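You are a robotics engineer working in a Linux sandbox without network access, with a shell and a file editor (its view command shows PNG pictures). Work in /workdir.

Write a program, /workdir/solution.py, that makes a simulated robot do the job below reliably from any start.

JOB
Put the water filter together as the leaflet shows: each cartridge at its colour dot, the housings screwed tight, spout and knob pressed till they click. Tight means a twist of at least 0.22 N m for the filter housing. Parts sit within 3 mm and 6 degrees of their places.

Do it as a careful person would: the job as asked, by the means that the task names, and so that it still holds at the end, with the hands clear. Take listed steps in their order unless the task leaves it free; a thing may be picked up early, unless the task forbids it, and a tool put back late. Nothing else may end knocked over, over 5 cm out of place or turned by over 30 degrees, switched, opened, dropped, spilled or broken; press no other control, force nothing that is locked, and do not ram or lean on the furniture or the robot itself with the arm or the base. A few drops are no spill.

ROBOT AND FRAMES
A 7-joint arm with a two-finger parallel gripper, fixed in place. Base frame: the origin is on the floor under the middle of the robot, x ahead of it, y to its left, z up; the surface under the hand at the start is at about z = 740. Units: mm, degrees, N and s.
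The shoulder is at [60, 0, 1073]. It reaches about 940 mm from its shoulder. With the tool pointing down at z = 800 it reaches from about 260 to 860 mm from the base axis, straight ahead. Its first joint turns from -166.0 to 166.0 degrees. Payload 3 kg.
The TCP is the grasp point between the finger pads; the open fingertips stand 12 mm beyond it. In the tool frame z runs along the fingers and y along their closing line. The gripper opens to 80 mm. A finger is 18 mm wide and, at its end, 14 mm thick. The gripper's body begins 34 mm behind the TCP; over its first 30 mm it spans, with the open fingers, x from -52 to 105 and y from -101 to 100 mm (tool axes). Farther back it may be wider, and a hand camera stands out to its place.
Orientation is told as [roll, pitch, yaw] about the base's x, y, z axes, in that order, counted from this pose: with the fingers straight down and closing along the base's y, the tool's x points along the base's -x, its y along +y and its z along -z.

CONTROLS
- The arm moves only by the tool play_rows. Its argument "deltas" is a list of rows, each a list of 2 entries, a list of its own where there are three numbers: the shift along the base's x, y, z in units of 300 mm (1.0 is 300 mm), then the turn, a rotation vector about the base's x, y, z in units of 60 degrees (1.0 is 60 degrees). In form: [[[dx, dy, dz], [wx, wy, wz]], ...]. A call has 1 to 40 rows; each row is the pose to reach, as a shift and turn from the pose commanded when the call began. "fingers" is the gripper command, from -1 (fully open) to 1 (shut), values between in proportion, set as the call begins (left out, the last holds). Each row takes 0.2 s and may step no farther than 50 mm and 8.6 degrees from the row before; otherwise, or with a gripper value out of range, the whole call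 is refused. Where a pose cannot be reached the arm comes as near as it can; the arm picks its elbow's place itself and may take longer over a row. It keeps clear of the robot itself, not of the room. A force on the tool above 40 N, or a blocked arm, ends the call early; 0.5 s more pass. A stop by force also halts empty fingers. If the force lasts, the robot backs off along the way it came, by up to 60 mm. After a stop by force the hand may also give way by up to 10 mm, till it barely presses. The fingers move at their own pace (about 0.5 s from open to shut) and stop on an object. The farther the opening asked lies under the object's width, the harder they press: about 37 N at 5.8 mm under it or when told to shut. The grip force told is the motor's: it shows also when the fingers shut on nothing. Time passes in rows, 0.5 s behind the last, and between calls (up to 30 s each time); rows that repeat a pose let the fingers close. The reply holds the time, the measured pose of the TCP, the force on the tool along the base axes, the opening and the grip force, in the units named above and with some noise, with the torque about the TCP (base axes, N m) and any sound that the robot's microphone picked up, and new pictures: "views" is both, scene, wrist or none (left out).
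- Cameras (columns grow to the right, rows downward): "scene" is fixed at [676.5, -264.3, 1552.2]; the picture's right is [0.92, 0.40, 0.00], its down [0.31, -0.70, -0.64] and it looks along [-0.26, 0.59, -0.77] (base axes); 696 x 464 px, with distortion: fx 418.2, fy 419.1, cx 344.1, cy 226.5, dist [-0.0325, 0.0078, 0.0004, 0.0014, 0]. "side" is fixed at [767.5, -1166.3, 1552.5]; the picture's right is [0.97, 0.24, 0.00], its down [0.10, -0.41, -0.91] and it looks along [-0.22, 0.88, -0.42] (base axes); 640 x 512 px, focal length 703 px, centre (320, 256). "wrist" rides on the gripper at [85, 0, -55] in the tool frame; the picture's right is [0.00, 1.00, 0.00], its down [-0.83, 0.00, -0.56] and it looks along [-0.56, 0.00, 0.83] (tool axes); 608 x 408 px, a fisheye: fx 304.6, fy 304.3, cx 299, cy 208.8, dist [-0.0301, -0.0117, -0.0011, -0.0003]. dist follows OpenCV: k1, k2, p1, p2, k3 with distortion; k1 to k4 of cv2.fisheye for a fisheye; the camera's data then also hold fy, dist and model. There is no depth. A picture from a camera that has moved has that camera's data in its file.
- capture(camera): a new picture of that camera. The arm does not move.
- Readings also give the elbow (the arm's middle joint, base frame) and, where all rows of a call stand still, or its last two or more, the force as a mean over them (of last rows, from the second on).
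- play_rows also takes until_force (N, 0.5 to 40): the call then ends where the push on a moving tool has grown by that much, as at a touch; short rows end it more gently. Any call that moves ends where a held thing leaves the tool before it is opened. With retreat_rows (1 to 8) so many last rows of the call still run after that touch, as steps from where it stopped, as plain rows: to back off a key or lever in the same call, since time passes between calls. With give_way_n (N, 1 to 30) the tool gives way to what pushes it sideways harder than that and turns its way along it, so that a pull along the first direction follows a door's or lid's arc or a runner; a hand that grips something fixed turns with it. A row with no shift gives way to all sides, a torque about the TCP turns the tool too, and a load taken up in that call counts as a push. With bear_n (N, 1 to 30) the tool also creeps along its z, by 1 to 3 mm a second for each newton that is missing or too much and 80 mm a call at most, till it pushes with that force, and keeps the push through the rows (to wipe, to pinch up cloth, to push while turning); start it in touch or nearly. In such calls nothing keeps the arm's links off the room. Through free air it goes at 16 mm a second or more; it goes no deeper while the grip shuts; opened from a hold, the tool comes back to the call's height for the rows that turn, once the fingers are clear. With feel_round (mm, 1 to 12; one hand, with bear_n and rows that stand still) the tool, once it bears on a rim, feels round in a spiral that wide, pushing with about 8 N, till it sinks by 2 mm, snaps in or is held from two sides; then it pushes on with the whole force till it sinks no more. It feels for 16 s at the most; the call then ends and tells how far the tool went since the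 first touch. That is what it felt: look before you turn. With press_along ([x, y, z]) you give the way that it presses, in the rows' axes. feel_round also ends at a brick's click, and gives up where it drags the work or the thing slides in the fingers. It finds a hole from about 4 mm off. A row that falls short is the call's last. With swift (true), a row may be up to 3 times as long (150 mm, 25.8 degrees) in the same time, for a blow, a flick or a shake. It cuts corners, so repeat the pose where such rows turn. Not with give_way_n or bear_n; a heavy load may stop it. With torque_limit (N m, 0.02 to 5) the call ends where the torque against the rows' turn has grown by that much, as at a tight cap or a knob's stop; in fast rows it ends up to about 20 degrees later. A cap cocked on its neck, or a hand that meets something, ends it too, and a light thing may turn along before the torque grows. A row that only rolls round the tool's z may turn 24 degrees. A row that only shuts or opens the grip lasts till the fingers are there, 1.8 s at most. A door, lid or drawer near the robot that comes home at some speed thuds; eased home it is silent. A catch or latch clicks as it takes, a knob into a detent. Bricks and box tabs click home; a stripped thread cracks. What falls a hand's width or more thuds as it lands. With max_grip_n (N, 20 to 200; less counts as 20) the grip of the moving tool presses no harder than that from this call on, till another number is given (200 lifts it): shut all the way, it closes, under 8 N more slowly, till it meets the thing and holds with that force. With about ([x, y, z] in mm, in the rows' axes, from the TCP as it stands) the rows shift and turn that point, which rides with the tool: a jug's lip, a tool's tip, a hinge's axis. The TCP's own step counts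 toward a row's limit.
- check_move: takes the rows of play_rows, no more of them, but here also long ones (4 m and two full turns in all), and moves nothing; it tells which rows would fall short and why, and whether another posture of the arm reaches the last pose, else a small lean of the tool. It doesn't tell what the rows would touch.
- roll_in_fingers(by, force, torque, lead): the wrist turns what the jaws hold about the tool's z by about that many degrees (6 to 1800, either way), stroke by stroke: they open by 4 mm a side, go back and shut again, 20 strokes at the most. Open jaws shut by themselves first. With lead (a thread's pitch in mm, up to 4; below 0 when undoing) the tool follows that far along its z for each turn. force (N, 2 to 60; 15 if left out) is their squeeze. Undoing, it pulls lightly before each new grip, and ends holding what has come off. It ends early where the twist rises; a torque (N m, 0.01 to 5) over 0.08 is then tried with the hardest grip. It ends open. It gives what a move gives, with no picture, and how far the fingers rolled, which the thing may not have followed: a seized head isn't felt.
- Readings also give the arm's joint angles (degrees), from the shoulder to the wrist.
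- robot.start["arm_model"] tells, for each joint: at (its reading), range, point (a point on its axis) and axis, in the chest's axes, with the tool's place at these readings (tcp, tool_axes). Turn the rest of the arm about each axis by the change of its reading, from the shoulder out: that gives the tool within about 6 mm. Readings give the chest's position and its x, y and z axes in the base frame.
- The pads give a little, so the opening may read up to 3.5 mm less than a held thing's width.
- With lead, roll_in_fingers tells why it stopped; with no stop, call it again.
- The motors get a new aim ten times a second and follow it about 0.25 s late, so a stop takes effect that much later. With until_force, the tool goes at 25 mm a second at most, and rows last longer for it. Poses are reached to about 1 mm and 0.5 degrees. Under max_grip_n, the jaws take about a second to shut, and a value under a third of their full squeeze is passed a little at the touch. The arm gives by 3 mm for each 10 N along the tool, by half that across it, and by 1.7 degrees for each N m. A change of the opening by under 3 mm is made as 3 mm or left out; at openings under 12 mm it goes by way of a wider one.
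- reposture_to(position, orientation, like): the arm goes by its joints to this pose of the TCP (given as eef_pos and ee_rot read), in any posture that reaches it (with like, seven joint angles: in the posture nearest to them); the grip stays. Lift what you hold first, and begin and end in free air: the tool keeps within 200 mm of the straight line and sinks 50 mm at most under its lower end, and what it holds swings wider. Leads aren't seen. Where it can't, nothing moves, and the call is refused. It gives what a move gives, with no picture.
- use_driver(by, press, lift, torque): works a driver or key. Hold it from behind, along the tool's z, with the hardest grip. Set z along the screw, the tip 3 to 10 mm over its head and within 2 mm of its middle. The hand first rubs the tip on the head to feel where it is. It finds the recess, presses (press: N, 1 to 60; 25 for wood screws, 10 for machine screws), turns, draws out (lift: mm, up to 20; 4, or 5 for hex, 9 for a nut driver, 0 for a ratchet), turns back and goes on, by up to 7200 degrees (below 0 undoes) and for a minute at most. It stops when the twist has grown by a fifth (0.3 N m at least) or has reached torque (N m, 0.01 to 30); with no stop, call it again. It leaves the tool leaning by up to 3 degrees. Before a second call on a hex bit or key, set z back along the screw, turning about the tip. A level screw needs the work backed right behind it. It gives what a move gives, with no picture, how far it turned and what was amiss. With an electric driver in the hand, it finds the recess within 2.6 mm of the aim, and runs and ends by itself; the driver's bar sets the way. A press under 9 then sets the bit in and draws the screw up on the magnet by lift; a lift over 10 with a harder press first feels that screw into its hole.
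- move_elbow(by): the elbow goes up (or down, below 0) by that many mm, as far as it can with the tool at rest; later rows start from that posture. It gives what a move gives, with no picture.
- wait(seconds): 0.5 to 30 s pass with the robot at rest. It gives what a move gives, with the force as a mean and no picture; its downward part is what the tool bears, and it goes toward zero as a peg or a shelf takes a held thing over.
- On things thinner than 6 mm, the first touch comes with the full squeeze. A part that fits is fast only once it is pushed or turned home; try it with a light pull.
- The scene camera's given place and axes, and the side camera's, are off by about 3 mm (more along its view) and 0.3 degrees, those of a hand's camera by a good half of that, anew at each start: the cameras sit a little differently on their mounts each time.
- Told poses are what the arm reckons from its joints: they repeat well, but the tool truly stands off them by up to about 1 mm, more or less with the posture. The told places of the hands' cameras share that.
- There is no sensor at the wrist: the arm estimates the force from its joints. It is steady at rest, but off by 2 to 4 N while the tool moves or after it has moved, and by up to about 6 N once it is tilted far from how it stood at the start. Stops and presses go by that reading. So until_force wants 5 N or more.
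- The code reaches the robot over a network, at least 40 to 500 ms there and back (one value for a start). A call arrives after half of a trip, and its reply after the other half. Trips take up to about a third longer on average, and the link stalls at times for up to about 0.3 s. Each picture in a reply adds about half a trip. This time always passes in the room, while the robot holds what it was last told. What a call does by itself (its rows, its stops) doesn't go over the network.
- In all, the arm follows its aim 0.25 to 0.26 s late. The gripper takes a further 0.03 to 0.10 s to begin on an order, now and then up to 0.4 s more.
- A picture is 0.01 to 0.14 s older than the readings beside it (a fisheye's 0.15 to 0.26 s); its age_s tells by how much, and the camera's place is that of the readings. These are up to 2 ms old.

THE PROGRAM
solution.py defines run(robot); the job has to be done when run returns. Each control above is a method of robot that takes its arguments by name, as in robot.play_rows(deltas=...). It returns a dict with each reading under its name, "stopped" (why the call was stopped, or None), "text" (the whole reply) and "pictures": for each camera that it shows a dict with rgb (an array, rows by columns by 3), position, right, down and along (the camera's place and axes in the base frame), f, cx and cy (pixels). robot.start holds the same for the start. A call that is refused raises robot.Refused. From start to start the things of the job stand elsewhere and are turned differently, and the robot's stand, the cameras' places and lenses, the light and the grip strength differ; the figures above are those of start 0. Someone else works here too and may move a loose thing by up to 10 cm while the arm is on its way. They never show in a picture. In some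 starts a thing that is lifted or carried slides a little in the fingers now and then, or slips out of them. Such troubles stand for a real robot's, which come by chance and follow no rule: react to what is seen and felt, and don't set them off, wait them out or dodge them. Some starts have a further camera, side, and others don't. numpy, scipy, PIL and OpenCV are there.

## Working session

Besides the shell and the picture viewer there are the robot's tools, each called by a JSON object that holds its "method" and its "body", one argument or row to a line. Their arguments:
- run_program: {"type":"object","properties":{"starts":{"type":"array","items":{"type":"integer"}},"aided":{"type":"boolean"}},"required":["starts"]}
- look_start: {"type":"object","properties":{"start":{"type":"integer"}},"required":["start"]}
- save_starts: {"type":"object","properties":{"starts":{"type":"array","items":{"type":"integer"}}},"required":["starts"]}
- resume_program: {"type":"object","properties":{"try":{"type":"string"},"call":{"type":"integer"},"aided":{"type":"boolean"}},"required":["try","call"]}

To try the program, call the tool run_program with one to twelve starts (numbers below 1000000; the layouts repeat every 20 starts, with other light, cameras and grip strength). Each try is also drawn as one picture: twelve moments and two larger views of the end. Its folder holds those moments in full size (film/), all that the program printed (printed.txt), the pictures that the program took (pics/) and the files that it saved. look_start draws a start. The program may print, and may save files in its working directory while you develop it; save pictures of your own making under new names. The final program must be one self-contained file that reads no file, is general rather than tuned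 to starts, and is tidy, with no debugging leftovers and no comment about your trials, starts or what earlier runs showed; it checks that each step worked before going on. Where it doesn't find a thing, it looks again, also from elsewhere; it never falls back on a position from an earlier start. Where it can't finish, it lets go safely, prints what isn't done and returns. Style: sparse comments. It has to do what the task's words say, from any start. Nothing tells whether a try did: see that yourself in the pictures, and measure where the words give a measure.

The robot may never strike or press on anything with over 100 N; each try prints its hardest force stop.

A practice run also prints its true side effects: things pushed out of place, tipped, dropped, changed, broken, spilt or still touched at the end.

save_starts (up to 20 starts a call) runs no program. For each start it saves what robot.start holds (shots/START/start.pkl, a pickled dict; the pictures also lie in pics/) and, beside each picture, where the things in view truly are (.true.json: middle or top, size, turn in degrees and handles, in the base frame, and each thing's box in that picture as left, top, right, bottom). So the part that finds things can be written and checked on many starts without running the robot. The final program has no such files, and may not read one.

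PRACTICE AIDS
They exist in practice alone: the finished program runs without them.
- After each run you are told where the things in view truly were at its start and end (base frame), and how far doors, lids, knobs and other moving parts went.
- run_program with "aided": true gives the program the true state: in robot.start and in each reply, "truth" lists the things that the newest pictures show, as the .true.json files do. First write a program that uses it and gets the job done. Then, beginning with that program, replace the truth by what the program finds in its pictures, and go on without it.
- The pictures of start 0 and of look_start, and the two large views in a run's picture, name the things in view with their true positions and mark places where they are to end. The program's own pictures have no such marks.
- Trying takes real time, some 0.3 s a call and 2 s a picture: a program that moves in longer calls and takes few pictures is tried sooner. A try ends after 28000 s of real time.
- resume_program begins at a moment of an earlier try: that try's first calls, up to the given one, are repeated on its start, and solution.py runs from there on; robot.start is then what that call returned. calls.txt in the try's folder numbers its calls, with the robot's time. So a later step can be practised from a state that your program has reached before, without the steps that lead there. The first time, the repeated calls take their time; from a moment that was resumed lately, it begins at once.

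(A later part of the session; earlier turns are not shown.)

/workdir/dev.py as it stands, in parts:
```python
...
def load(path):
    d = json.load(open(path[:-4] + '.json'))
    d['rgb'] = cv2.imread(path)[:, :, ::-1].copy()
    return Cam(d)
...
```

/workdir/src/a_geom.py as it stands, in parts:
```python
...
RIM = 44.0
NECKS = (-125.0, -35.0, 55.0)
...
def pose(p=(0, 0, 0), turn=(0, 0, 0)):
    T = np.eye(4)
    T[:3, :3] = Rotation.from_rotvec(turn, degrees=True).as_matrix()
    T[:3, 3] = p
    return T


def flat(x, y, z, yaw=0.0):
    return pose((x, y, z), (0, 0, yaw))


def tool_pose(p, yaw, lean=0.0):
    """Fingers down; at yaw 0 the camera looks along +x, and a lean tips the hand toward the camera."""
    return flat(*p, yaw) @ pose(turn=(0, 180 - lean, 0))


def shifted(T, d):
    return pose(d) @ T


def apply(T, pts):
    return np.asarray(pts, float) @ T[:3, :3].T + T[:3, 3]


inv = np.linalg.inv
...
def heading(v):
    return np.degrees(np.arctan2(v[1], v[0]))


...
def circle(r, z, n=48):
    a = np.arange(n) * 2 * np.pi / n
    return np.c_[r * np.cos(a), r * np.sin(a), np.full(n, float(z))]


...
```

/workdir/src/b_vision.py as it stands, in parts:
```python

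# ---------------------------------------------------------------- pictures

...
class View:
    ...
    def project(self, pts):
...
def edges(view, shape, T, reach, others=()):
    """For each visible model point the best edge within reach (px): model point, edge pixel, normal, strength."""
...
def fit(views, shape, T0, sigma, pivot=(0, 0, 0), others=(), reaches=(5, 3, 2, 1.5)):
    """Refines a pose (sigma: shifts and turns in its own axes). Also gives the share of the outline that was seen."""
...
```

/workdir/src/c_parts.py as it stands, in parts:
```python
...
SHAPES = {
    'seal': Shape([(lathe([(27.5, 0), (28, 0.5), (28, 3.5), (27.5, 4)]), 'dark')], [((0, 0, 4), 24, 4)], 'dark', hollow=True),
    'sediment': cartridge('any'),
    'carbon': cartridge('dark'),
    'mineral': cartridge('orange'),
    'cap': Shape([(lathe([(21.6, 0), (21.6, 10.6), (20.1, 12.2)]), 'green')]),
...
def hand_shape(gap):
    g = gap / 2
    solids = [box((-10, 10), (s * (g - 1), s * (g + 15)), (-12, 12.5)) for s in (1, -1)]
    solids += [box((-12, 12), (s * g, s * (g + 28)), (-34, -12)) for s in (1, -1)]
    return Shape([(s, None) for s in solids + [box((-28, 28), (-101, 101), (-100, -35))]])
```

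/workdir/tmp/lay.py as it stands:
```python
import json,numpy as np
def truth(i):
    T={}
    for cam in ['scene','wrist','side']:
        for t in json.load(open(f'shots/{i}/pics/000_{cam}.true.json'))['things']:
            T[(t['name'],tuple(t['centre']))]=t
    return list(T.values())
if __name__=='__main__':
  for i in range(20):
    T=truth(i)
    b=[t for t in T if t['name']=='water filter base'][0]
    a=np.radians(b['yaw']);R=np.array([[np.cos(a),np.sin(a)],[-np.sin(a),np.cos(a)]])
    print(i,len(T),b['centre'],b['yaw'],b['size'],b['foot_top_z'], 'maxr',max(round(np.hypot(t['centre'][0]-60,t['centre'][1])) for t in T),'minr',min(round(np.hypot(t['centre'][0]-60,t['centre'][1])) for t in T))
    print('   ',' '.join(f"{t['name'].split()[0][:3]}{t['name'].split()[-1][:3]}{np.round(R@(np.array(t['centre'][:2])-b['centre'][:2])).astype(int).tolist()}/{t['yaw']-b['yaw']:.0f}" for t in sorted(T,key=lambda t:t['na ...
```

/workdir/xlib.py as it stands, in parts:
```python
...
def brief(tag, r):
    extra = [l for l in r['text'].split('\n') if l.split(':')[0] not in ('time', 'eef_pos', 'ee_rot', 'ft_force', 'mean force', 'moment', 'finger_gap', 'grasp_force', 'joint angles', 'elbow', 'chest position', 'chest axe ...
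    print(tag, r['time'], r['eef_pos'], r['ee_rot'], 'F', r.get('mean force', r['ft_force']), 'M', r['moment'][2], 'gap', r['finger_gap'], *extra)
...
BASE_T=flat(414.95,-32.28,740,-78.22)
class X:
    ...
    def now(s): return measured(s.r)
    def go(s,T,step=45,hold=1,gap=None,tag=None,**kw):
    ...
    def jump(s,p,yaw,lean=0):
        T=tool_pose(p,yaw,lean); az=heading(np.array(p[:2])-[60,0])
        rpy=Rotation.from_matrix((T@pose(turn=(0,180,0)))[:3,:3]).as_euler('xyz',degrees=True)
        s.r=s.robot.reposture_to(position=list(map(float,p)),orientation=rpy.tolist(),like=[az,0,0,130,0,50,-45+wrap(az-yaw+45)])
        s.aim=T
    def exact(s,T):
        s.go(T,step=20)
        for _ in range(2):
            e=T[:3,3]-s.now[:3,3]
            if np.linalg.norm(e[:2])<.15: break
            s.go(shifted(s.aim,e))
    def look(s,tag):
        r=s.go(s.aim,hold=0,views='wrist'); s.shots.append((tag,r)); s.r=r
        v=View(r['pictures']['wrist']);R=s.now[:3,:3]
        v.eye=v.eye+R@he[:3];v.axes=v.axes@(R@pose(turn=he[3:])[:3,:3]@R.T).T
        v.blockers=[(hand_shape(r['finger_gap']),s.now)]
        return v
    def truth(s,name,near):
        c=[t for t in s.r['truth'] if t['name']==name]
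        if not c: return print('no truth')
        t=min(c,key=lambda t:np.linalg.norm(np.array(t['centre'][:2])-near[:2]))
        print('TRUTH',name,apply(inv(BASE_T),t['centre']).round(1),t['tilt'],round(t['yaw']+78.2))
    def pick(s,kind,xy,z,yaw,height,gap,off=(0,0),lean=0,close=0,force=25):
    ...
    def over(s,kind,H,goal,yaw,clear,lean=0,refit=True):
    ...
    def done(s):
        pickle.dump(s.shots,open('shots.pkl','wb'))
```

View /workdir/tmp/a.jpg

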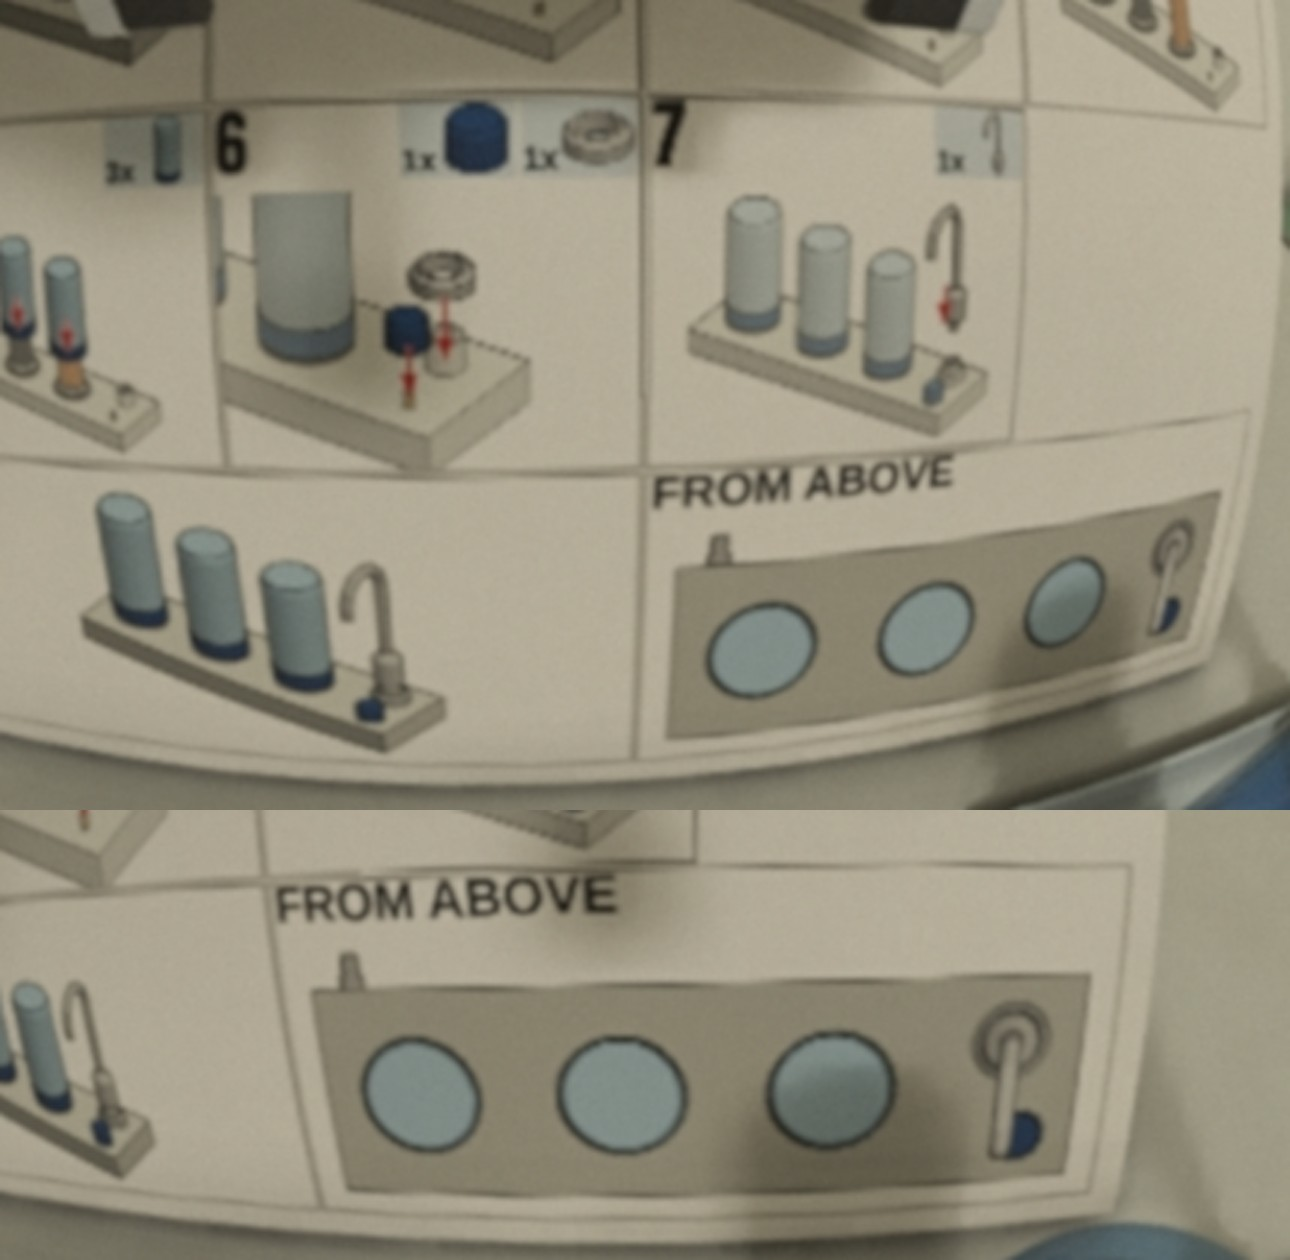

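```bash
cd /workdir; cat > e11.py <<'E'
def run(robot):
    s=X(robot)
    BY=-78.22
    def at(H): print('   at',apply(inv(BASE_T),(s.now@H)[:3,3]).round(1))
    stem=apply(BASE_T,(142.7,-26.2,42))
    H=s.pick('knob',(355,-385),744,0,16,45,force=200)
    H,goal,v=s.over('knob',H,stem,BY+180-45,10)
    s.exact(shifted(goal@inv(H),(0,0,3)))
    s.go(shifted(s.aim,(0,0,-20)),step=1.5,until_force=6,tag='down'); at(H)
    for n in (5,10,15,20):
        r=s.go(s.aim,hold=8,bear_n=n,tag=f'bear{n}'); at(H)
        if 'click' in r['text']: break
    s.go(s.aim,gap=35,hold=3)
    s.go(shifted(s.aim,(0,0,40)),step=20)
    v=s.look('after'); s.truth('valve knob',stem)
    boss=apply(BASE_T,(134.7,19.8,52))
    H=s.pick('trim',(290,-385),744,0,14.5,50,lean=8)
    H,goal,v=s.over('trim',H,boss,BY+180+45,10,lean=8)
    s.exact(shifted(goal@inv(H),(0,0,3)))
    s.go(shifted(s.aim,(0,0,-30)),step=1.5,until_force=6,tag='down'); at(H)
    for n in (5,10):
        r=s.go(s.aim,hold=8,bear_n=n,tag=f'bear{n}'); at(H)
    s.go(s.aim,gap=42,hold=3)
    s.go(shifted(s.aim,(0,0,40)),step=20)
    v=s.look('after'); s.truth('spout trim ring',boss)
    s.go(shifted(s.aim,(0,0,1030-s.aim[2,3])))
    for yaw in (0,90,-90):
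        s.jump((474,-385,1010),yaw); s.go(s.aim,gap=60,hold=2); s.look('spout')
        s.go(shifted(s.aim,(0,0,-70)),hold=2); s.look('spout')
        s.go(shifted(s.aim,(0,0,70)))
    print([t for t in s.r['truth'] if 'swivel' in t['name']])
    s.done()
E
cat src/a_geom.py src/b_vision.py src/c_parts.py xlib.py e11.py > solution.py; python -c "
import sys; sys.path.insert(0,'tmp')
from lay import truth
for t in truth(17):
    if any(k in t['name'] for k in ('spout','knob')): print(t)"
```

```text
{'name': 'spout trim ring', 'centre': [290.0, -385.0, 750.0], 'size': [36.0, 36.0, 12.0], 'yaw': 0.0, 'tilt': 0, 'foot_top_z': [744.0, 756.0], 'box': [293, 368, 312, 382]}
{'name': 'swivel spout', 'centre': [476.0, -390.0, 828.0], 'size': [26.0, 73.0, 164.0], 'yaw': -90.0, 'tilt': 0, 'foot_top_z': [746.0, 910.0], 'box': [378, 289, 411, 357]}
{'name': 'valve knob', 'centre': [355.0, -385.0, 753.0], 'size': [26.0, 26.0, 19.0], 'yaw': 0.0, 'tilt': 0, 'foot_top_z': [744.0, 763.0], 'box': [328, 360, 341, 375]}
```

{"method": "run_program", "body": {
  "starts": [17],
  "aided": true
}}

```text
start 17: the program ran to its end; ended at 103 s after 65 calls; force stops 9, the hardest at 229 N; side effects: none; picture: runs/014_start17/film.png
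truly, at the start (base frame, mm): water filter base middle [423.0, -31.0, 767.0], turned -78.0 degrees; housing seal middle [306.0, 264.0, 754.0], turned -6.0 degrees; sediment cartridge middle [501.0, 370.0, 794.0], turned -6.0 degrees; cartridge cap middle [358.0, 325.0, 750.0], turned -6.0 degrees; housing seal middle [397.0, 255.0, 754.0], turned -6.0 degrees; carbon cartridge middle [318.0, 388.0, 794.0], turned -6.0 degrees; cartridge cap middle [450.0, 316.0, 750.0], turned -6.0 degrees; housing seal middle [489.0, 245.0, 754.0], turned -6.0 degrees; mineral cartridge middle [410.0, 379.0, 794.0], turned -6.0 degrees; cartridge cap middle [518.0, 309.0, 750.0], turned -6.0 degrees; spout trim ring middle [290.0, -385.0, 750.0], turned 0.0 degrees; filter housing middle [303.0, -292.0, 805.0], turned 0.0 degrees; filter housing middle [395.0, -292.0, 805.0], turned 0.0 degrees; filter housing middle [487.0, -292.0, 805.0], turned 0.0 degrees; swivel spout middle [476.0, -390.0, 828.0], turned -90.0 degrees; valve knob middle [355.0, -385.0, 753.0], turned 0.0 degrees
truly, at the end (base frame, mm): water filter base middle [423.0, -31.0, 767.0], turned -78.0 degrees; housing seal middle [306.0, 264.0, 754.0], turned -6.0 degrees; sediment cartridge middle [501.0, 370.0, 794.0], turned -6.0 degrees; cartridge cap middle [358.0, 325.0, 750.0], turned -6.0 degrees; housing seal middle [397.0, 255.0, 754.0], turned -6.0 degrees; carbon cartridge middle [318.0, 388.0, 794.0], turned -6.0 degrees; cartridge cap middle [450.0, 316.0, 750.0], turned -6.0 degrees; housing seal middle [489.0, 245.0, 754.0], turned -6.0 degrees; mineral cartridge middle [410.0, 379.0, 794.0], turned -6.0 degrees; cartridge cap middle [518.0, 309.0, 750.0], turned -6.0 degrees; spout trim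 ring middle [290.0, -385.0, 750.0], turned 0.0 degrees; filter housing middle [303.0, -292.0, 805.0], turned 0.0 degrees; filter housing middle [397.0, -292.0, 805.0], turned -1.0 degrees; filter housing middle [487.0, -292.0, 805.0], turned 0.0 degrees; swivel spout middle [477.0, -390.0, 828.0], turned -90.0 degrees; valve knob middle [355.0, -385.0, 753.0], turned 0.0 degrees
gap 0.0 stops so far: 5, the hardest at 186 N stopped in row 9: the force on the tool passed its limit at 68 N (the readings are from after the stop); the commanded pose is now the measured one
   at [140.1 -27.6 -18.3]
bear15 30.9 [419.5, -173.6, 795.2] [4.1, -1.4, 58.3] F [-3.96, 3.27, 14.72] M -0.04 gap 0.0 stops so far: 5, the hardest at 186 N
   at [140.7 -27.1 -18.4]
bear20 33.3 [419.6, -173.7, 795.2] [4.0, -1.4, 58.3] F [-4.79, 3.89, 20.04] M -0.09 gap 0.0 stops so far: 5, the hardest at 186 N
   at [140.9 -26.9 -18.4]
TRUTH valve knob [ 333.1 -130.7   13. ] 0 78
None 42.4 [290.4, -384.5, 832.7] [0.7, -7.7, 0.0] F [-0.6, -0.3, 2.9] M 0.05 gap 50.0 stops so far: 6, the hardest at 229 N stopped in row 6: the force on the tool passed its limit at 229 N (the readings are from after the stop); the commanded pose is now the measured one
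None 44.2 [290.8, -384.2, 828.0] [3.8, -7.9, 0.0] F [-0.6, 0.3, 0.0] M -0.08 gap 50.0 stops so far: 7, the hardest at 229 N stopped in row 3: the force on the tool passed its limit at 49 N (the readings are from after the stop); the commanded pose is now the measured one
None 45.1 [291.8, -384.4, 826.0] [5.3, -7.9, 0.0] F [-0.5, -0.1, -0.9] M -0.1 gap 50.0 stops so far: 8, the hardest at 229 N stopped in row 2: the force on the tool passed its limit at 52 N (the readings are from after the stop); the commanded pose is now the measured one
None 46.0 [292.0, -384.6, 823.5] [7.1, -7.9, -0.1] F [-1.2, -0.4, -0.4] M -0.18 gap 50.0 stops so far: 9, the hardest at 229 N stopped in row 2: the force on the tool passed its limit at 61 N (the readings are from after the stop); the commanded pose is now the measured one
grip 49.2 [291.9, -385.0, 824.0] [6.6, -8.2, 0.0] F [-1.24, -0.29, -0.11] M -0.02 gap 0.0 stops so far: 9, the hardest at 229 N
in hand [1.66 0.42 0.35] [ 0.2  -0.76  0.  ] 0.1
down 65.1 [461.0, -160.1, 844.9] [6.5, -7.4, 146.8] F [0.2, -0.1, -0.8] M 0.06 gap 0.0 stops so far: 9, the hardest at 229 N
   at [135.3  19.9  25.4]
bear5 67.4 [458.1, -160.3, 825.9] [6.4, -7.4, 146.8] F [-0.06, 0.25, 0.0] M 0.03 gap 0.0 stops so far: 9, the hardest at 229 N
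   at [134.8  17.1   6.4]
bear10 69.8 [454.6, -161.1, 807.3] [6.1, -7.1, 146.9] F [-1.0, 0.97, 5.31] M 0.02 gap 0.0 stops so far: 9, the hardest at 229 N
   at [134.8  14.1 -12.2]
TRUTH spout trim ring [ 319.8 -194.3   10. ] 0 78
[{'name': 'swivel spout', 'centre': [477.0, -390.0, 828.0], 'size': [26.0, 73.0, 164.0], 'yaw': -90.0, 'tilt': 0, 'foot_top_z': [746.0, 910.0]}]
```

```bash
cd /workdir; python - <<'E'
s=open('e11.py').read()
s=s.replace("""    stem=apply""","""    for k,x in ((1,303),(2,395)):
        H=s.pick('housing',(x,-292),744,-90,108,70)
        H,goal,v=s.over('housing',H,apply(BASE_T,(NECKS[k]-.3,-.2,RIM)),11.8,15)
        s.exact(shifted(goal@inv(H),(0,0,3)))
        s.go(s.aim,hold=8,bear_n=4,tag='housing')
        s.go(s.aim,gap=70,hold=3)
        s.go(shifted(s.aim,(0,0,50)),step=20)
    stem=apply""",1)
open('e11.py','w').write(s)
E
cat src/a_geom.py src/b_vision.py src/c_parts.py xlib.py e11.py > solution.py
```

```text
(no output)
```

{"method": "run_program", "body": {
  "starts": [17],
  "aided": true
}}

```text
start 17: the program ran to its end; ended at 152 s after 99 calls; force stops 0; side effects: none; picture: runs/015_start17/film.png
truly, at the start (base frame, mm): water filter base middle [423.0, -31.0, 767.0], turned -78.0 degrees; housing seal middle [306.0, 264.0, 754.0], turned -6.0 degrees; sediment cartridge middle [501.0, 370.0, 794.0], turned -6.0 degrees; cartridge cap middle [358.0, 325.0, 750.0], turned -6.0 degrees; housing seal middle [397.0, 255.0, 754.0], turned -6.0 degrees; carbon cartridge middle [318.0, 388.0, 794.0], turned -6.0 degrees; cartridge cap middle [450.0, 316.0, 750.0], turned -6.0 degrees; housing seal middle [489.0, 245.0, 754.0], turned -6.0 degrees; mineral cartridge middle [410.0, 379.0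, 794.0], turned -6.0 degrees; cartridge cap middle [518.0, 309.0, 750.0], turned -6.0 degrees; spout trim ring middle [290.0, -385.0, 750.0], turned 0.0 degrees; filter housing middle [303.0, -292.0, 805.0], turned 0.0 degrees; filter housing middle [395.0, -292.0, 805.0], turned 0.0 degrees; filter housing middle [487.0, -292.0, 805.0], turned 0.0 degrees; swivel spout middle [476.0, -390.0, 828.0], turned -90.0 degrees; valve knob middle [355.0, -385.0, 753.0], turned 0.0 degrees
truly, at the end (base frame, mm): water filter base middle [423.0, -31.0, 767.0], turned -78.0 degrees; housing seal middle [306.0, 264.0, 754.0], turned -6.0 degrees; sediment cartridge middle [501.0, 370.0, 794.0], turned -6.0 degrees; cartridge cap middle [358.0, 325.0, 750.0], turned -6.0 degrees; housing seal middle [397.0, 255.0, 754.0], turned -6.0 degrees; carbon cartridge middle [318.0, 388.0, 794.0], turned -6.0 degrees; cartridge cap middle [450.0, 316.0, 750.0], turned -6.0 degrees; housing seal middle [489.0, 245.0, 754.0], turned -6.0 degrees; mineral cartridge middle [410.0, 379.0, 794.0], turned -6.0 degrees; cartridge cap middle [518.0, 309.0, 750.0], turned -6.0 degrees; spout trim ring middle [462.0, -160.0, 776.0], turned 147.0 degrees; filter housing middle [408.0, 2.0, 841.0], turned 102.0 degrees; filter housing middle [426.0, -86.0, 841.0], turned 102.0 degrees; filter housing middle [487.0, -292.0, 805.0], turned 0.0 degrees; swivel spout middle [476.0, -390.0, 828.0], turned -90.0 degrees; valve knob middle [418.0, -178.0, 780.0], turned 57.0 degrees
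grip 10.8 [303.9, -292.4, 851.8] [0.1, 0.0, -90.0] F [-0.49, -0.63, 0.88] M -0.05 gap 55.0
in hand [ 0.56  0.96 -0.02] [ 0.05 -0.9   0.  ] 0.73
housing 23.2 [408.1, 2.0, 887.8] [0.2, 0.8, 11.7] F [-0.78, 0.02, 1.41] M -0.14 gap 55.0
grip 37.2 [395.1, -291.4, 852.2] [0.1, -0.1, -89.9] F [-2.06, 0.72, -0.66] M 0.05 gap 55.0
in hand [ 0.45  0.66 -0.17] [ 0.14 -0.84  0.  ] 0.77
housing 49.9 [426.1, -86.5, 888.3] [-0.1, 0.8, 12.0] F [-3.94, 1.18, 1.71] M 0.01 gap 55.0
grip 63.3 [354.9, -384.9, 759.8] [0.0, 0.0, 0.0] F [-0.18, 0.05, -0.6] M -0.03 gap 25.2
in hand [ 0.53  0.8  -0.02] [ 0.16 -0.17  0.  ] 0.92
down 76.6 [418.5, -178.7, 787.1] [0.1, 0.0, 56.8] F [-1.3, 1.3, -0.7] M 0.04 gap 25.2 stopped in row 12: the force on the tool changed by as much as was asked; the commanded pose now lies on the row's line, as far along as the tool got
   at [143.2 -26.5  31.1]
bear5 78.9 [418.6, -178.7, 787.0] [0.0, 0.0, 56.8] F [-2.77, 2.03, 4.89] M 0.04 gap 25.2
   at [143.2 -26.4  31. ]
bear10 81.3 [418.6, -178.8, 786.9] [0.0, 0.0, 56.8] F [-4.07, 2.7, 9.63] M 0.03 gap 25.2
   at [143.3 -26.4  30.9]
bear15 83.6 [418.6, -178.7, 786.8] [-0.1, 0.0, 56.7] F [-5.82, 2.83, 14.77] M 0.04 gap 25.2
   at [143.2 -26.4  30.8]
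bear20 86.0 [418.0, -178.4, 785.4] [0.0, -0.1, 56.8] F [-7.85, 3.28, 19.21] M 0.02 gap 25.2 heard: snap
   at [142.8 -26.9  29.4]
TRUTH valve knob [143.3 -26.8  40. ] 0 135
grip 99.8 [289.8, -385.1, 758.9] [0.0, -8.1, 0.1] F [-0.4, -0.85, -1.0] M -0.07 gap 35.1
in hand [0.32 0.65 0.33] [-0.12  0.09  0.  ] 0.81
down 114.2 [462.6, -160.3, 792.3] [0.0, -8.2, 147.0] F [1.3, 0.3, -1.1] M -0.03 gap 35.1 stopped in row 14: the force on the tool changed by as much as was asked; the commanded pose now lies on the row's line, as far along as the tool got
   at [135.3  19.9  38. ]
bear5 116.5 [462.8, -160.2, 784.9] [0.0, -8.0, 146.9] F [2.75, -2.78, 1.66] M 0.07 gap 35.1
   at [135.2  20.1  30.5]
bear10 118.9 [462.8, -160.2, 784.8] [0.1, -7.9, 146.9] F [1.17, -1.27, 9.69] M 0.03 gap 35.1
   at [135.3  20.1  30.4]
TRUTH spout trim ring [134.6  20.   36. ] 0 225
[{'name': 'swivel spout', 'centre': [476.0, -390.0, 828.0], 'size': [26.0, 73.0, 164.0], 'yaw': -90.0, 'tilt': 0, 'foot_top_z': [746.0, 910.0]}]
```

```bash
cd /workdir; cat runs/015_start17/printed.txt | cut -c1-330
```

```text
grip 10.8 [303.9, -292.4, 851.8] [0.1, 0.0, -90.0] F [-0.49, -0.63, 0.88] M -0.05 gap 55.0
in hand [ 0.56  0.96 -0.02] [ 0.05 -0.9   0.  ] 0.73
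housing 23.2 [408.1, 2.0, 887.8] [0.2, 0.8, 11.7] F [-0.78, 0.02, 1.41] M -0.14 gap 55.0
grip 37.2 [395.1, -291.4, 852.2] [0.1, -0.1, -89.9] F [-2.06, 0.72, -0.66] M 0.05 gap 55.0
in hand [ 0.45  0.66 -0.17] [ 0.14 -0.84  0.  ] 0.77
housing 49.9 [426.1, -86.5, 888.3] [-0.1, 0.8, 12.0] F [-3.94, 1.18, 1.71] M 0.01 gap 55.0
grip 63.3 [354.9, -384.9, 759.8] [0.0, 0.0, 0.0] F [-0.18, 0.05, -0.6] M -0.03 gap 25.2
in hand [ 0.53  0.8  -0.02] [ 0.16 -0.17  0.  ] 0.92
down 76.6 [418.5, -178.7, 787.1] [0.1, 0.0, 56.8] F [-1.3, 1.3, -0.7] M 0.04 gap 25.2 stopped in row 12: the force on the tool changed by as much as was asked; the commanded pose now lies on the row's line, as far along as the tool got
   at [143.2 -26.5  31.1]
bear5 78.9 [418.6, -178.7, 787.0] [0.0, 0.0, 56.8] F [-2.77, 2.03, 4.89] M 0.04 gap 25.2
   at [143.2 -26.4  31. ]
bear10 81.3 [418.6, -178.8, 786.9] [0.0, 0.0, 56.8] F [-4.07, 2.7, 9.63] M 0.03 gap 25.2
   at [143.3 -26.4  30.9]
bear15 83.6 [418.6, -178.7, 786.8] [-0.1, 0.0, 56.7] F [-5.82, 2.83, 14.77] M 0.04 gap 25.2
   at [143.2 -26.4  30.8]
bear20 86.0 [418.0, -178.4, 785.4] [0.0, -0.1, 56.8] F [-7.85, 3.28, 19.21] M 0.02 gap 25.2 heard: snap
   at [142.8 -26.9  29.4]
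TRUTH valve knob [143.3 -26.8  40. ] 0 135
grip 99.8 [289.8, -385.1, 758.9] [0.0, -8.1, 0.1] F [-0.4, -0.85, -1.0] M -0.07 gap 35.1
in hand [0.32 0.65 0.33] [-0.12  0.09  0.  ] 0.81
down 114.2 [462.6, -160.3, 792.3] [0.0, -8.2, 147.0] F [1.3, 0.3, -1.1] M -0.03 gap 35.1 stopped in row 14: the force on the tool changed by as much as was asked; the commanded pose now lies on the row's line, as far along as the tool got
   at [135.3  19.9  38. ]
bear5 116.5 [462.8, -160.2, 784.9] [0.0, -8.0, 146.9] F [2.75, -2.78, 1.66] M 0.07 gap 35.1
   at [135.2  20.1  30.5]
bear10 118.9 [462.8, -160.2, 784.8] [0.1, -7.9, 146.9] F [1.17, -1.27, 9.69] M 0.03 gap 35.1
   at [135.3  20.1  30.4]
TRUTH spout trim ring [134.6  20.   36. ] 0 225
[{'name': 'swivel spout', 'centre': [476.0, -390.0, 828.0], 'size': [26.0, 73.0, 164.0], 'yaw': -90.0, 'tilt': 0, 'foot_top_z': [746.0, 910.0]}]
```

```bash
cd /workdir; cat > tmp/h.py <<'E'
import pickle,sys
exec(open('src/a_geom.py').read()+open('src/b_vision.py').read()+open('src/c_parts.py').read())
he=np.array([-1.47,1.83,0,-0.05,-0.02,-0.07])
def tool(r): return pose(r['eef_pos'],Rotation.from_euler('xyz',r['ee_rot'],degrees=True).as_rotvec(degrees=True))@pose(turn=(0,180,0))
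def view(r):
    v=View(r['pictures']['wrist']);R=tool(r)[:3,:3]
    v.eye=v.eye+R@he[:3];v.axes=v.axes@(R@pose(turn=he[3:])[:3,:3]@R.T).T
    v.blockers=[(hand_shape(r['finger_gap']),tool(r))]
    return v
def draw(v,shape,T,z=3):
    c=v.project(apply(T,shape.verts));lo=(c.min(0)-12).clip(0).astype(int);hi=(c.max(0)+12).astype(int)
    im=cv2.resize((v.rgb*170).clip(0,255).astype(np.uint8)[lo[1]:hi[1],lo[0]:hi[0],::-1],None,fx=z,fy=z,interpolation=cv2.INTER_CUBIC)
    m=edges(v,shape,T,1.5)
    for p,e,s in zip(v.project(apply(T,m[0])),m[1],m[3]):
        cv2.circle(im,tuple(((p-lo+.5)*z-.5).round().astype(int)),1,(0,0,255) if s>.02 else (255,0,255),-1)
    return im
def tile(ims,W=1500):
    rows=[[]];w=0
    for i in ims:
        if w+i.shape[1]>W: rows.append([]);w=0
        rows[-1].append(i);w+=i.shape[1]
    out=[]
    for r in rows:
        h=max(i.shape[0] for i in r);x=np.hstack([cv2.copyMakeBorder(i,0,h-i.shape[0],0,0,0) for i in r]);out.append(cv2.copyMakeBorder(x,0,0,0,W-x.shape[1],0))
    return np.vstack(out)
E
python - <<'E'
exec(open('tmp/h.py').read())
S=[r for t,r in pickle.load(open('runs/015_start17/shots.pkl','rb')) if t=='spout']
vs=[view(r) for r in S]
T0=flat(499.5,-390,746,180)
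T,q=fit(vs,SHAPES['spout'],T0,[3,3,2,1,1,5],reaches=(8,5,3,2,1.5));print(T[:3,3],Rotation.from_matrix(T[:3,:3]).as_euler('xyz',degrees=True),q)
for v in vs:
    T1,q=fit([v],SHAPES['spout'],T,[3,3,.3,0,0,5]);print(T1[:3,3].round(1),heading(T1[:,0]).round(1),round(q,2))
cv2.imwrite('tmp/a.jpg',tile([draw(v,SHAPES['spout'],T,3) for v in vs],1800),[1,92])
E
```

```text
[ 499.99576186 -389.97411273  746.0604025 ] [-1.44570705e-01  7.38721339e-02  1.79738270e+02] 0.6194584965705872
[ 500.8 -389.8  746. ] -179.9 0.55
[ 500.6 -390.4  746. ] 178.6 0.54
[ 500.5 -389.8  746. ] 179.8 0.71
[ 499.7 -390.   746. ] 179.8 0.69
[ 500.  -389.9  746. ] 179.9 0.7
[ 500.1 -390.2  745.9] -180.0 0.69
```

View /workdir/tmp/a.jpg

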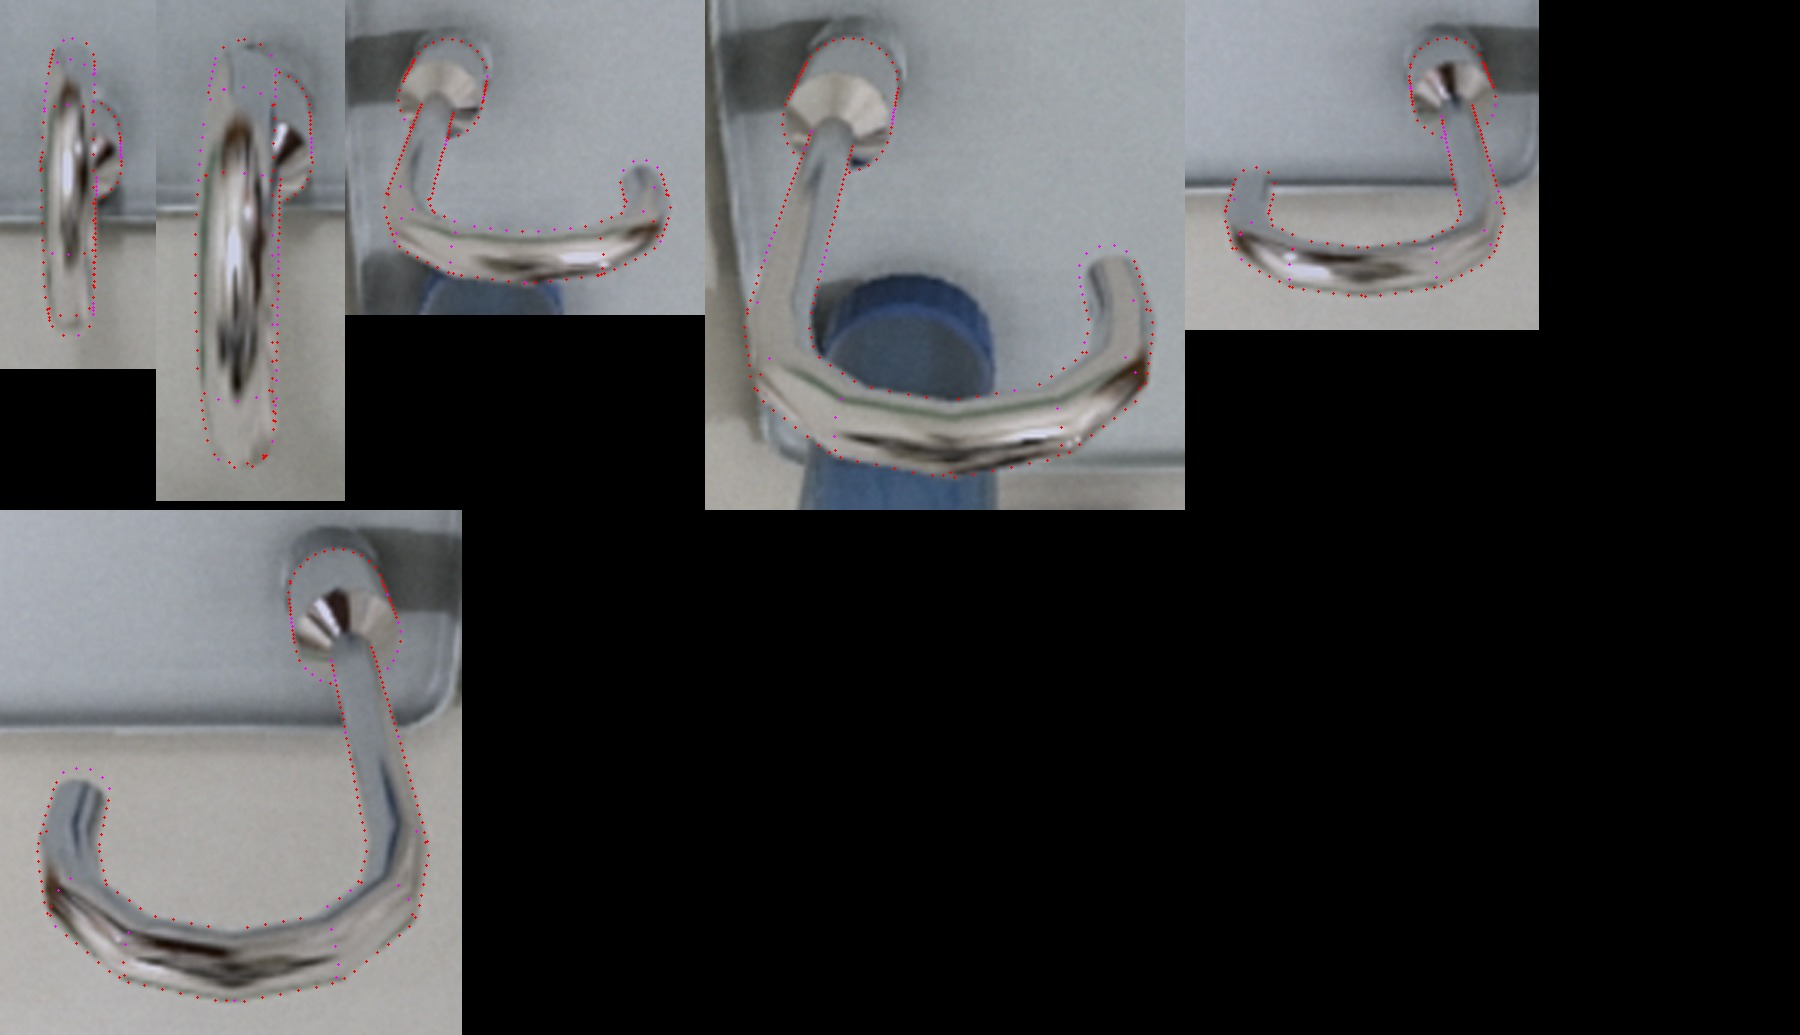

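```bash
cd /workdir; tail -3 runs/015_start17/calls.txt | cut -c1-200; cat > e12.py <<'E'
def run(robot):
    s=X(robot)
    BY=-78.22
    def at(H): print('   at',apply(inv(BASE_T),(s.now@H)[:3,3]).round(1), s.r['joint angles'])
    boss=apply(BASE_T,(134.7,19.8,52))
    T=flat(500,-390,746,180)
    s.jump((500,-390,1010),180); print(s.r['joint angles'],s.r['elbow'])
    s.go(tool_pose((500,-390,930),180),gap=30,hold=2); print(s.r['joint angles'],s.r['elbow'])
    T1,q=fit([s.look('near')],SHAPES['spout'],T,[3,3,.3,0,0,5]);print(T1[:3,3].round(1),heading(T1[:,0]).round(1),round(q,2))
    s.go(tool_pose((500,-390,746+140),180),step=5,until_force=8,tag='down')
    s.exact(tool_pose((500,-390,746+135),180))
    s.look('pre')
    s.go(s.aim,gap=0,hold=6,max_grip_n=200,tag='grip')
    H=inv(s.now)@T
    def inhand(v):
        T,q=fit([v],SHAPES['spout'],s.now@H,[1,1,1,1,1,1],pivot=inv(H)[:3,3])
        D=inv(s.now@H)@T
        print('in hand',D[:3,3].round(2),Rotation.from_matrix(D[:3,:3]).as_rotvec(degrees=True).round(2),round(q,2))
        return inv(s.now)@T
    inhand(s.look('gripped'))
    s.go(shifted(s.aim,(0,0,25)),step=5,tag='lift')
    s.go(shifted(s.aim,(0,0,1060-s.aim[2,3])))
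    inhand(s.look('up'))
    goal=flat(*boss,BY-90)
    s.jump((*boss[:2],1060),BY-90);print(s.r['joint angles'],s.r['elbow'])
    s.go(shifted(goal@inv(H),(0,0,15)),hold=2)
    H=inhand(s.look('over'))
    s.exact(shifted(goal@inv(H),(0,0,3)))
    s.look('over2')
    s.go(shifted(s.aim,(0,0,-20)),step=1.5,until_force=6,tag='down'); at(H)
    for n in (5,10,15,20,25,30):
        r=s.go(s.aim,hold=8,bear_n=n,tag=f'bear{n}'); at(H); s.look('b'); s.truth('swivel spout',boss)
        if 'heard' in r['text']: break
    s.go(s.aim,gap=30,hold=3)
    s.go(shifted(s.aim,(0,0,60)),step=10)
    v=s.look('after'); s.truth('swivel spout',boss)
    s.done()
E
cat src/a_geom.py src/b_vision.py src/c_parts.py xlib.py e12.py > solution.py
```

```text
97 149.9 s play_rows
98 150.7 s play_rows
99 151.9 s play_rows
```

{"method": "resume_program", "body": {
  "try": "runs/015_start17",
  "call": 99,
  "aided": true
}}

```text
start 17: the program crashed; ended at 174 s after 14 calls; force stops 0; side effects: wf spout is still touched; picture: runs/016_start17/film.png
truly, at the start (base frame, mm): water filter base middle [423.0, -31.0, 767.0], turned -78.0 degrees; housing seal middle [306.0, 264.0, 754.0], turned -6.0 degrees; sediment cartridge middle [501.0, 370.0, 794.0], turned -6.0 degrees; cartridge cap middle [358.0, 325.0, 750.0], turned -6.0 degrees; housing seal middle [397.0, 255.0, 754.0], turned -6.0 degrees; carbon cartridge middle [318.0, 388.0, 794.0], turned -6.0 degrees; cartridge cap middle [450.0, 316.0, 750.0], turned -6.0 degrees; housing seal middle [489.0, 245.0, 754.0], turned -6.0 degrees; mineral cartridge middle [410.0, 379.0, 794.0], turned -6.0 degrees; cartridge cap middle [518.0, 309.0, 750.0], turned -6.0 degrees; spout trim ring middle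 [290.0, -385.0, 750.0], turned 0.0 degrees; filter housing middle [303.0, -292.0, 805.0], turned 0.0 degrees; filter housing middle [395.0, -292.0, 805.0], turned 0.0 degrees; filter housing middle [487.0, -292.0, 805.0], turned 0.0 degrees; swivel spout middle [476.0, -390.0, 828.0], turned -90.0 degrees; valve knob middle [355.0, -385.0, 753.0], turned 0.0 degrees
truly, at the end (base frame, mm): water filter base middle [423.0, -31.0, 767.0], turned -78.0 degrees; housing seal middle [306.0, 264.0, 754.0], turned -6.0 degrees; sediment cartridge middle [501.0, 370.0, 794.0], turned -6.0 degrees; cartridge cap middle [358.0, 325.0, 750.0], turned -6.0 degrees; housing seal middle [397.0, 255.0, 754.0], turned -6.0 degrees; carbon cartridge middle [318.0, 388.0, 794.0], turned -6.0 degrees; cartridge cap middle [450.0, 316.0, 750.0], turned -6.0 degrees; housing seal middle [489.0, 245.0, 754.0], turned -6.0 degrees; mineral cartridge middle [410.0, 379.0, 794.0], turned -6.0 degrees; cartridge cap middle [518.0, 309.0, 750.0], turned -6.0 degrees; spout trim ring middle [462.0, -160.0, 776.0], turned 147.0 degrees; filter housing middle [408.0, 2.0, 841.0], turned 102.0 degrees; filter housing middle [426.0, -86.0, 841.0], turned 102.0 degrees; filter housing middle [487.0, -292.0, 805.0], turned 0.0 degrees; swivel spout middle [476.0, -390.0, 1007.0], turned -90.0 degrees; valve knob middle [418.0, -178.0, 780.0], turned 57.0 degrees
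[-95.5, 18.6, 57.8, 113.8, -18.9, 57.7, -208.3] [115.9, -147.9, 1357.9]
[-89.9, 26.3, 51.1, 116.9, -27.3, 49.3, -203.4] [123.9, -187.1, 1333.0]
[ 499.3 -390.7  745.8] -179.9 0.79
down 163.3 [500.4, -389.7, 885.7] [0.0, -0.2, -179.9] F [-0.6, -0.5, -0.3] M -0.08 gap 29.2
grip 169.1 [499.9, -390.2, 881.0] [0.0, -0.2, -179.9] F [-0.66, -0.24, -0.98] M -0.03 gap 10.1
in hand [ 0.81  0.43 -1.29] [-0.21 -0.09  0.13] 0.81
lift 171.7 [500.4, -390.2, 906.7] [0.0, -0.2, -179.9] F [-0.1, 0.4, -3.3] M 0.01 gap 10.1
in hand [ 1.17  0.03 -1.38] [-0.02 -0.35  0.18] 0.83
Traceback (most recent call last):
  File "solution.py", line 409, in run
    s.jump((*boss[:2],1060),BY-90);print(s.r['joint angles'],s.r['elbow'])
    ~~~~~~^^^^^^^^^^^^^^^^^^^^^^^^
  File "solution.py", line 340, in jump
    s.r=s.robot.reposture_to(position=list(map(float,p)),orientation=rpy.tolist(),like=[az,0,0,130,0,50,-45+wrap(az-yaw+45)])
        ~~~~~~~~~~~~~~~~~~~~^^^^^^^^^^^^^^^^^^^^^^^^^^^^^^^^^^^^^^^^^^^^^^^^^^^^^^^^^^^^^^^^^^^^^^^^^^^^^^^^^^^^^^^^^^^^^^^^^
Refused: it found no way there; nothing moved
```

```bash
cd /workdir; tail -3 runs/016_start17/calls.txt | cut -c1-200; python - <<'E'
s=open('e12.py').read()
a=s.index("    s.jump((500");b=s.index("    def inhand")
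s=s[:a]+"    H=inv(tool_pose((499.9,-390.2,881),180))@T\n"+s[b:]
a=s.index("    inhand(s.look('gripped'))");b=s.index("    goal=flat")
s=s[:a]+s[b:]
s=s.replace("s.jump((*boss[:2],1060),BY-90)","s.go(tool_pose((*boss[:2],1060),BY-90))")
open('e13.py','w').write(s)
E
cat src/a_geom.py src/b_vision.py src/c_parts.py xlib.py e13.py > solution.py; python - <<'E'
import sys,pickle,numpy as np; sys.path.insert(0,'tmp')
from lay import truth
L=pickle.load(open('tmp/leaf.pkl','rb'))
for i in range(20):
    T=truth(i);b=[t for t in T if t['name']=='water filter base'][0];a=np.radians(b['yaw']);R=np.array([[np.cos(a),np.sin(a)],[-np.sin(a),np.cos(a)]])
    l=L[i];print(i,(R@(np.array(l[:2])-b['centre'][:2])+[0,8]).round(),np.round(l,1),b['yaw'])
E
```

```text
110 171.7 s play_rows
111 173.2 s play_rows
112 174.0 s play_rows
0 [133.  95.] [653.9 356.5 -43.5] -41.0
1 [ 71. 222.] [ 681.5 -217.1  -79.7] -93.0
2 [137. 212.] [650.7 358.7 -35.9] -42.0
3 [112. 186.] [677.  395.3 -44.3] -46.0
4 [ -4. 176.] [555.8 524.5 -49.8] -43.0
5 [ 52. 192.] [603.4 495.6 -43.3] -43.0
6 [  4. 172.] [621.5 -84.  -86.6] -89.0
7 [  8. 173.] [536.  464.8 -48.1] -48.0
8 [  8. 206.] [661.4 459.7 -33.4] -45.0
9 [ 63. 190.] [624.4 497.9 -42. ] -43.0
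10 [149. 172.] [673.9 457.1 -38.7] -36.0
11 [ 86. 234.] [742.2 446.7 -40.2] -42.0
12 [ 70. 184.] [651.7 333.6 -38.9] -37.0
13 [-18. 168.] [ 668.8 -151.7  -78.6] -102.0
14 [ -5. 192.] [596.2 592.2 -48.2] -37.0
15 [  6. 254.] [585.3 473.  -44.3] -43.0
16 [ 63. 194.] [612.1 485.8 -42.3] -43.0
17 [115. 184.] [ 619.3 -106.6  -85.1] -78.0
18 [ 84. 141.] [ 650.4 -211.8  -82.5] -88.0
19 [ 29. 192.] [ 621.5 -208.5  -89.3] -89.0
```

{"method": "resume_program", "body": {
  "try": "runs/016_start17",
  "call": 112,
  "aided": true
}}

```text
start 17: the program ran to its end; ended at 200 s after 17 calls; force stops 0; side effects: none; picture: runs/017_start17/film.png
truly, at the start (base frame, mm): water filter base middle [423.0, -31.0, 767.0], turned -78.0 degrees; housing seal middle [306.0, 264.0, 754.0], turned -6.0 degrees; sediment cartridge middle [501.0, 370.0, 794.0], turned -6.0 degrees; cartridge cap middle [358.0, 325.0, 750.0], turned -6.0 degrees; housing seal middle [397.0, 255.0, 754.0], turned -6.0 degrees; carbon cartridge middle [318.0, 388.0, 794.0], turned -6.0 degrees; cartridge cap middle [450.0, 316.0, 750.0], turned -6.0 degrees; housing seal middle [489.0, 245.0, 754.0], turned -6.0 degrees; mineral cartridge middle [410.0, 379.0, 794.0], turned -6.0 degrees; cartridge cap middle [518.0, 309.0, 750.0], turned -6.0 degrees; spout trim ring middle [290.0, -385.0, 750.0], turned 0.0 degrees; filter housing middle [303.0, -292.0, 805.0], turned 0.0 degrees; filter housing middle [395.0, -292.0, 805.0], turned 0.0 degrees; filter housing middle [487.0, -292.0, 805.0], turned 0.0 degrees; swivel spout middle [476.0, -390.0, 828.0], turned -90.0 degrees; valve knob middle [355.0, -385.0, 753.0], turned 0.0 degrees
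truly, at the end (base frame, mm): water filter base middle [423.0, -31.0, 767.0], turned -78.0 degrees; housing seal middle [306.0, 264.0, 754.0], turned -6.0 degrees; sediment cartridge middle [501.0, 370.0, 794.0], turned -6.0 degrees; cartridge cap middle [358.0, 325.0, 750.0], turned -6.0 degrees; housing seal middle [397.0, 255.0, 754.0], turned -6.0 degrees; carbon cartridge middle [318.0, 388.0, 794.0], turned -6.0 degrees; cartridge cap middle [450.0, 316.0, 750.0], turned -6.0 degrees; housing seal middle [489.0, 245.0, 754.0], turned -6.0 degrees; mineral cartridge middle [410.0, 379.0, 794.0], turned -6.0 degrees; cartridge cap middle [518.0, 309.0, 750.0], turned -6.0 degrees; spout trim ring middle [462.0, -160.0, 776.0], turned 147.0 degrees; filter housing middle [408.0, 2.0, 841.0], turned 102.0 degrees; filter housing middle [426.0, -86.0, 841.0], turned 102.0 degrees; filter housing middle [487.0, -292.0, 805.0], turned 0.0 degrees; swivel spout middle [439.0, -165.0, 858.0], turned -78.0 degrees; valve knob middle [418.0, -178.0, 780.0], turned 57.0 degrees
[-136.1, 39.2, 121.3, 138.8, -35.6, 68.4, -185.1] [-11.1, -166.0, 1345.1]
in hand [ 0.32  0.38 -1.27] [0.13 0.1  0.09] 0.71
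down 185.6 [462.6, -160.4, 911.9] [0.2, 0.1, -168.2] F [-0.9, -0.1, -0.3] M 0.08 gap 10.1 stopped in row 15: the force on the tool changed by as much as was asked; the commanded pose now lies on the row's line, as far along as the tool got
   at [135.8  20.5  35.6] [-119.9, 25.9, 94.4, 147.3, -40.5, 42.2, -184.5]
bear5 188.0 [463.0, -160.7, 911.8] [0.2, 0.1, -168.2] F [-1.45, -0.18, 4.09] M 0.08 gap 10.1
   at [136.2  20.8  35.5] [-119.7, 25.9, 94.2, 147.2, -40.5, 42.3, -184.5]
TRUTH swivel spout [135.   -2.6 119. ] 0 0
bear10 191.1 [463.3, -160.6, 911.7] [0.2, 0.1, -168.2] F [-2.29, -0.55, 8.82] M 0.02 gap 10.1
   at [136.1  21.2  35.4] [-119.5, 25.9, 94.1, 147.2, -40.6, 42.2, -184.4]
TRUTH swivel spout [135.   -2.6 119. ] 0 0
bear15 194.2 [462.3, -160.8, 910.6] [0.2, 0.2, -168.2] F [-5.54, 0.98, 14.16] M 0.0 gap 10.1 heard: snap
   at [136.1  20.4  34.3] [-119.5, 25.9, 93.9, 147.4, -40.8, 41.9, -184.4]
TRUTH swivel spout [134.8  -3.6 118. ] 0 0
TRUTH swivel spout [134.8  -3.6 118. ] 0 0
```

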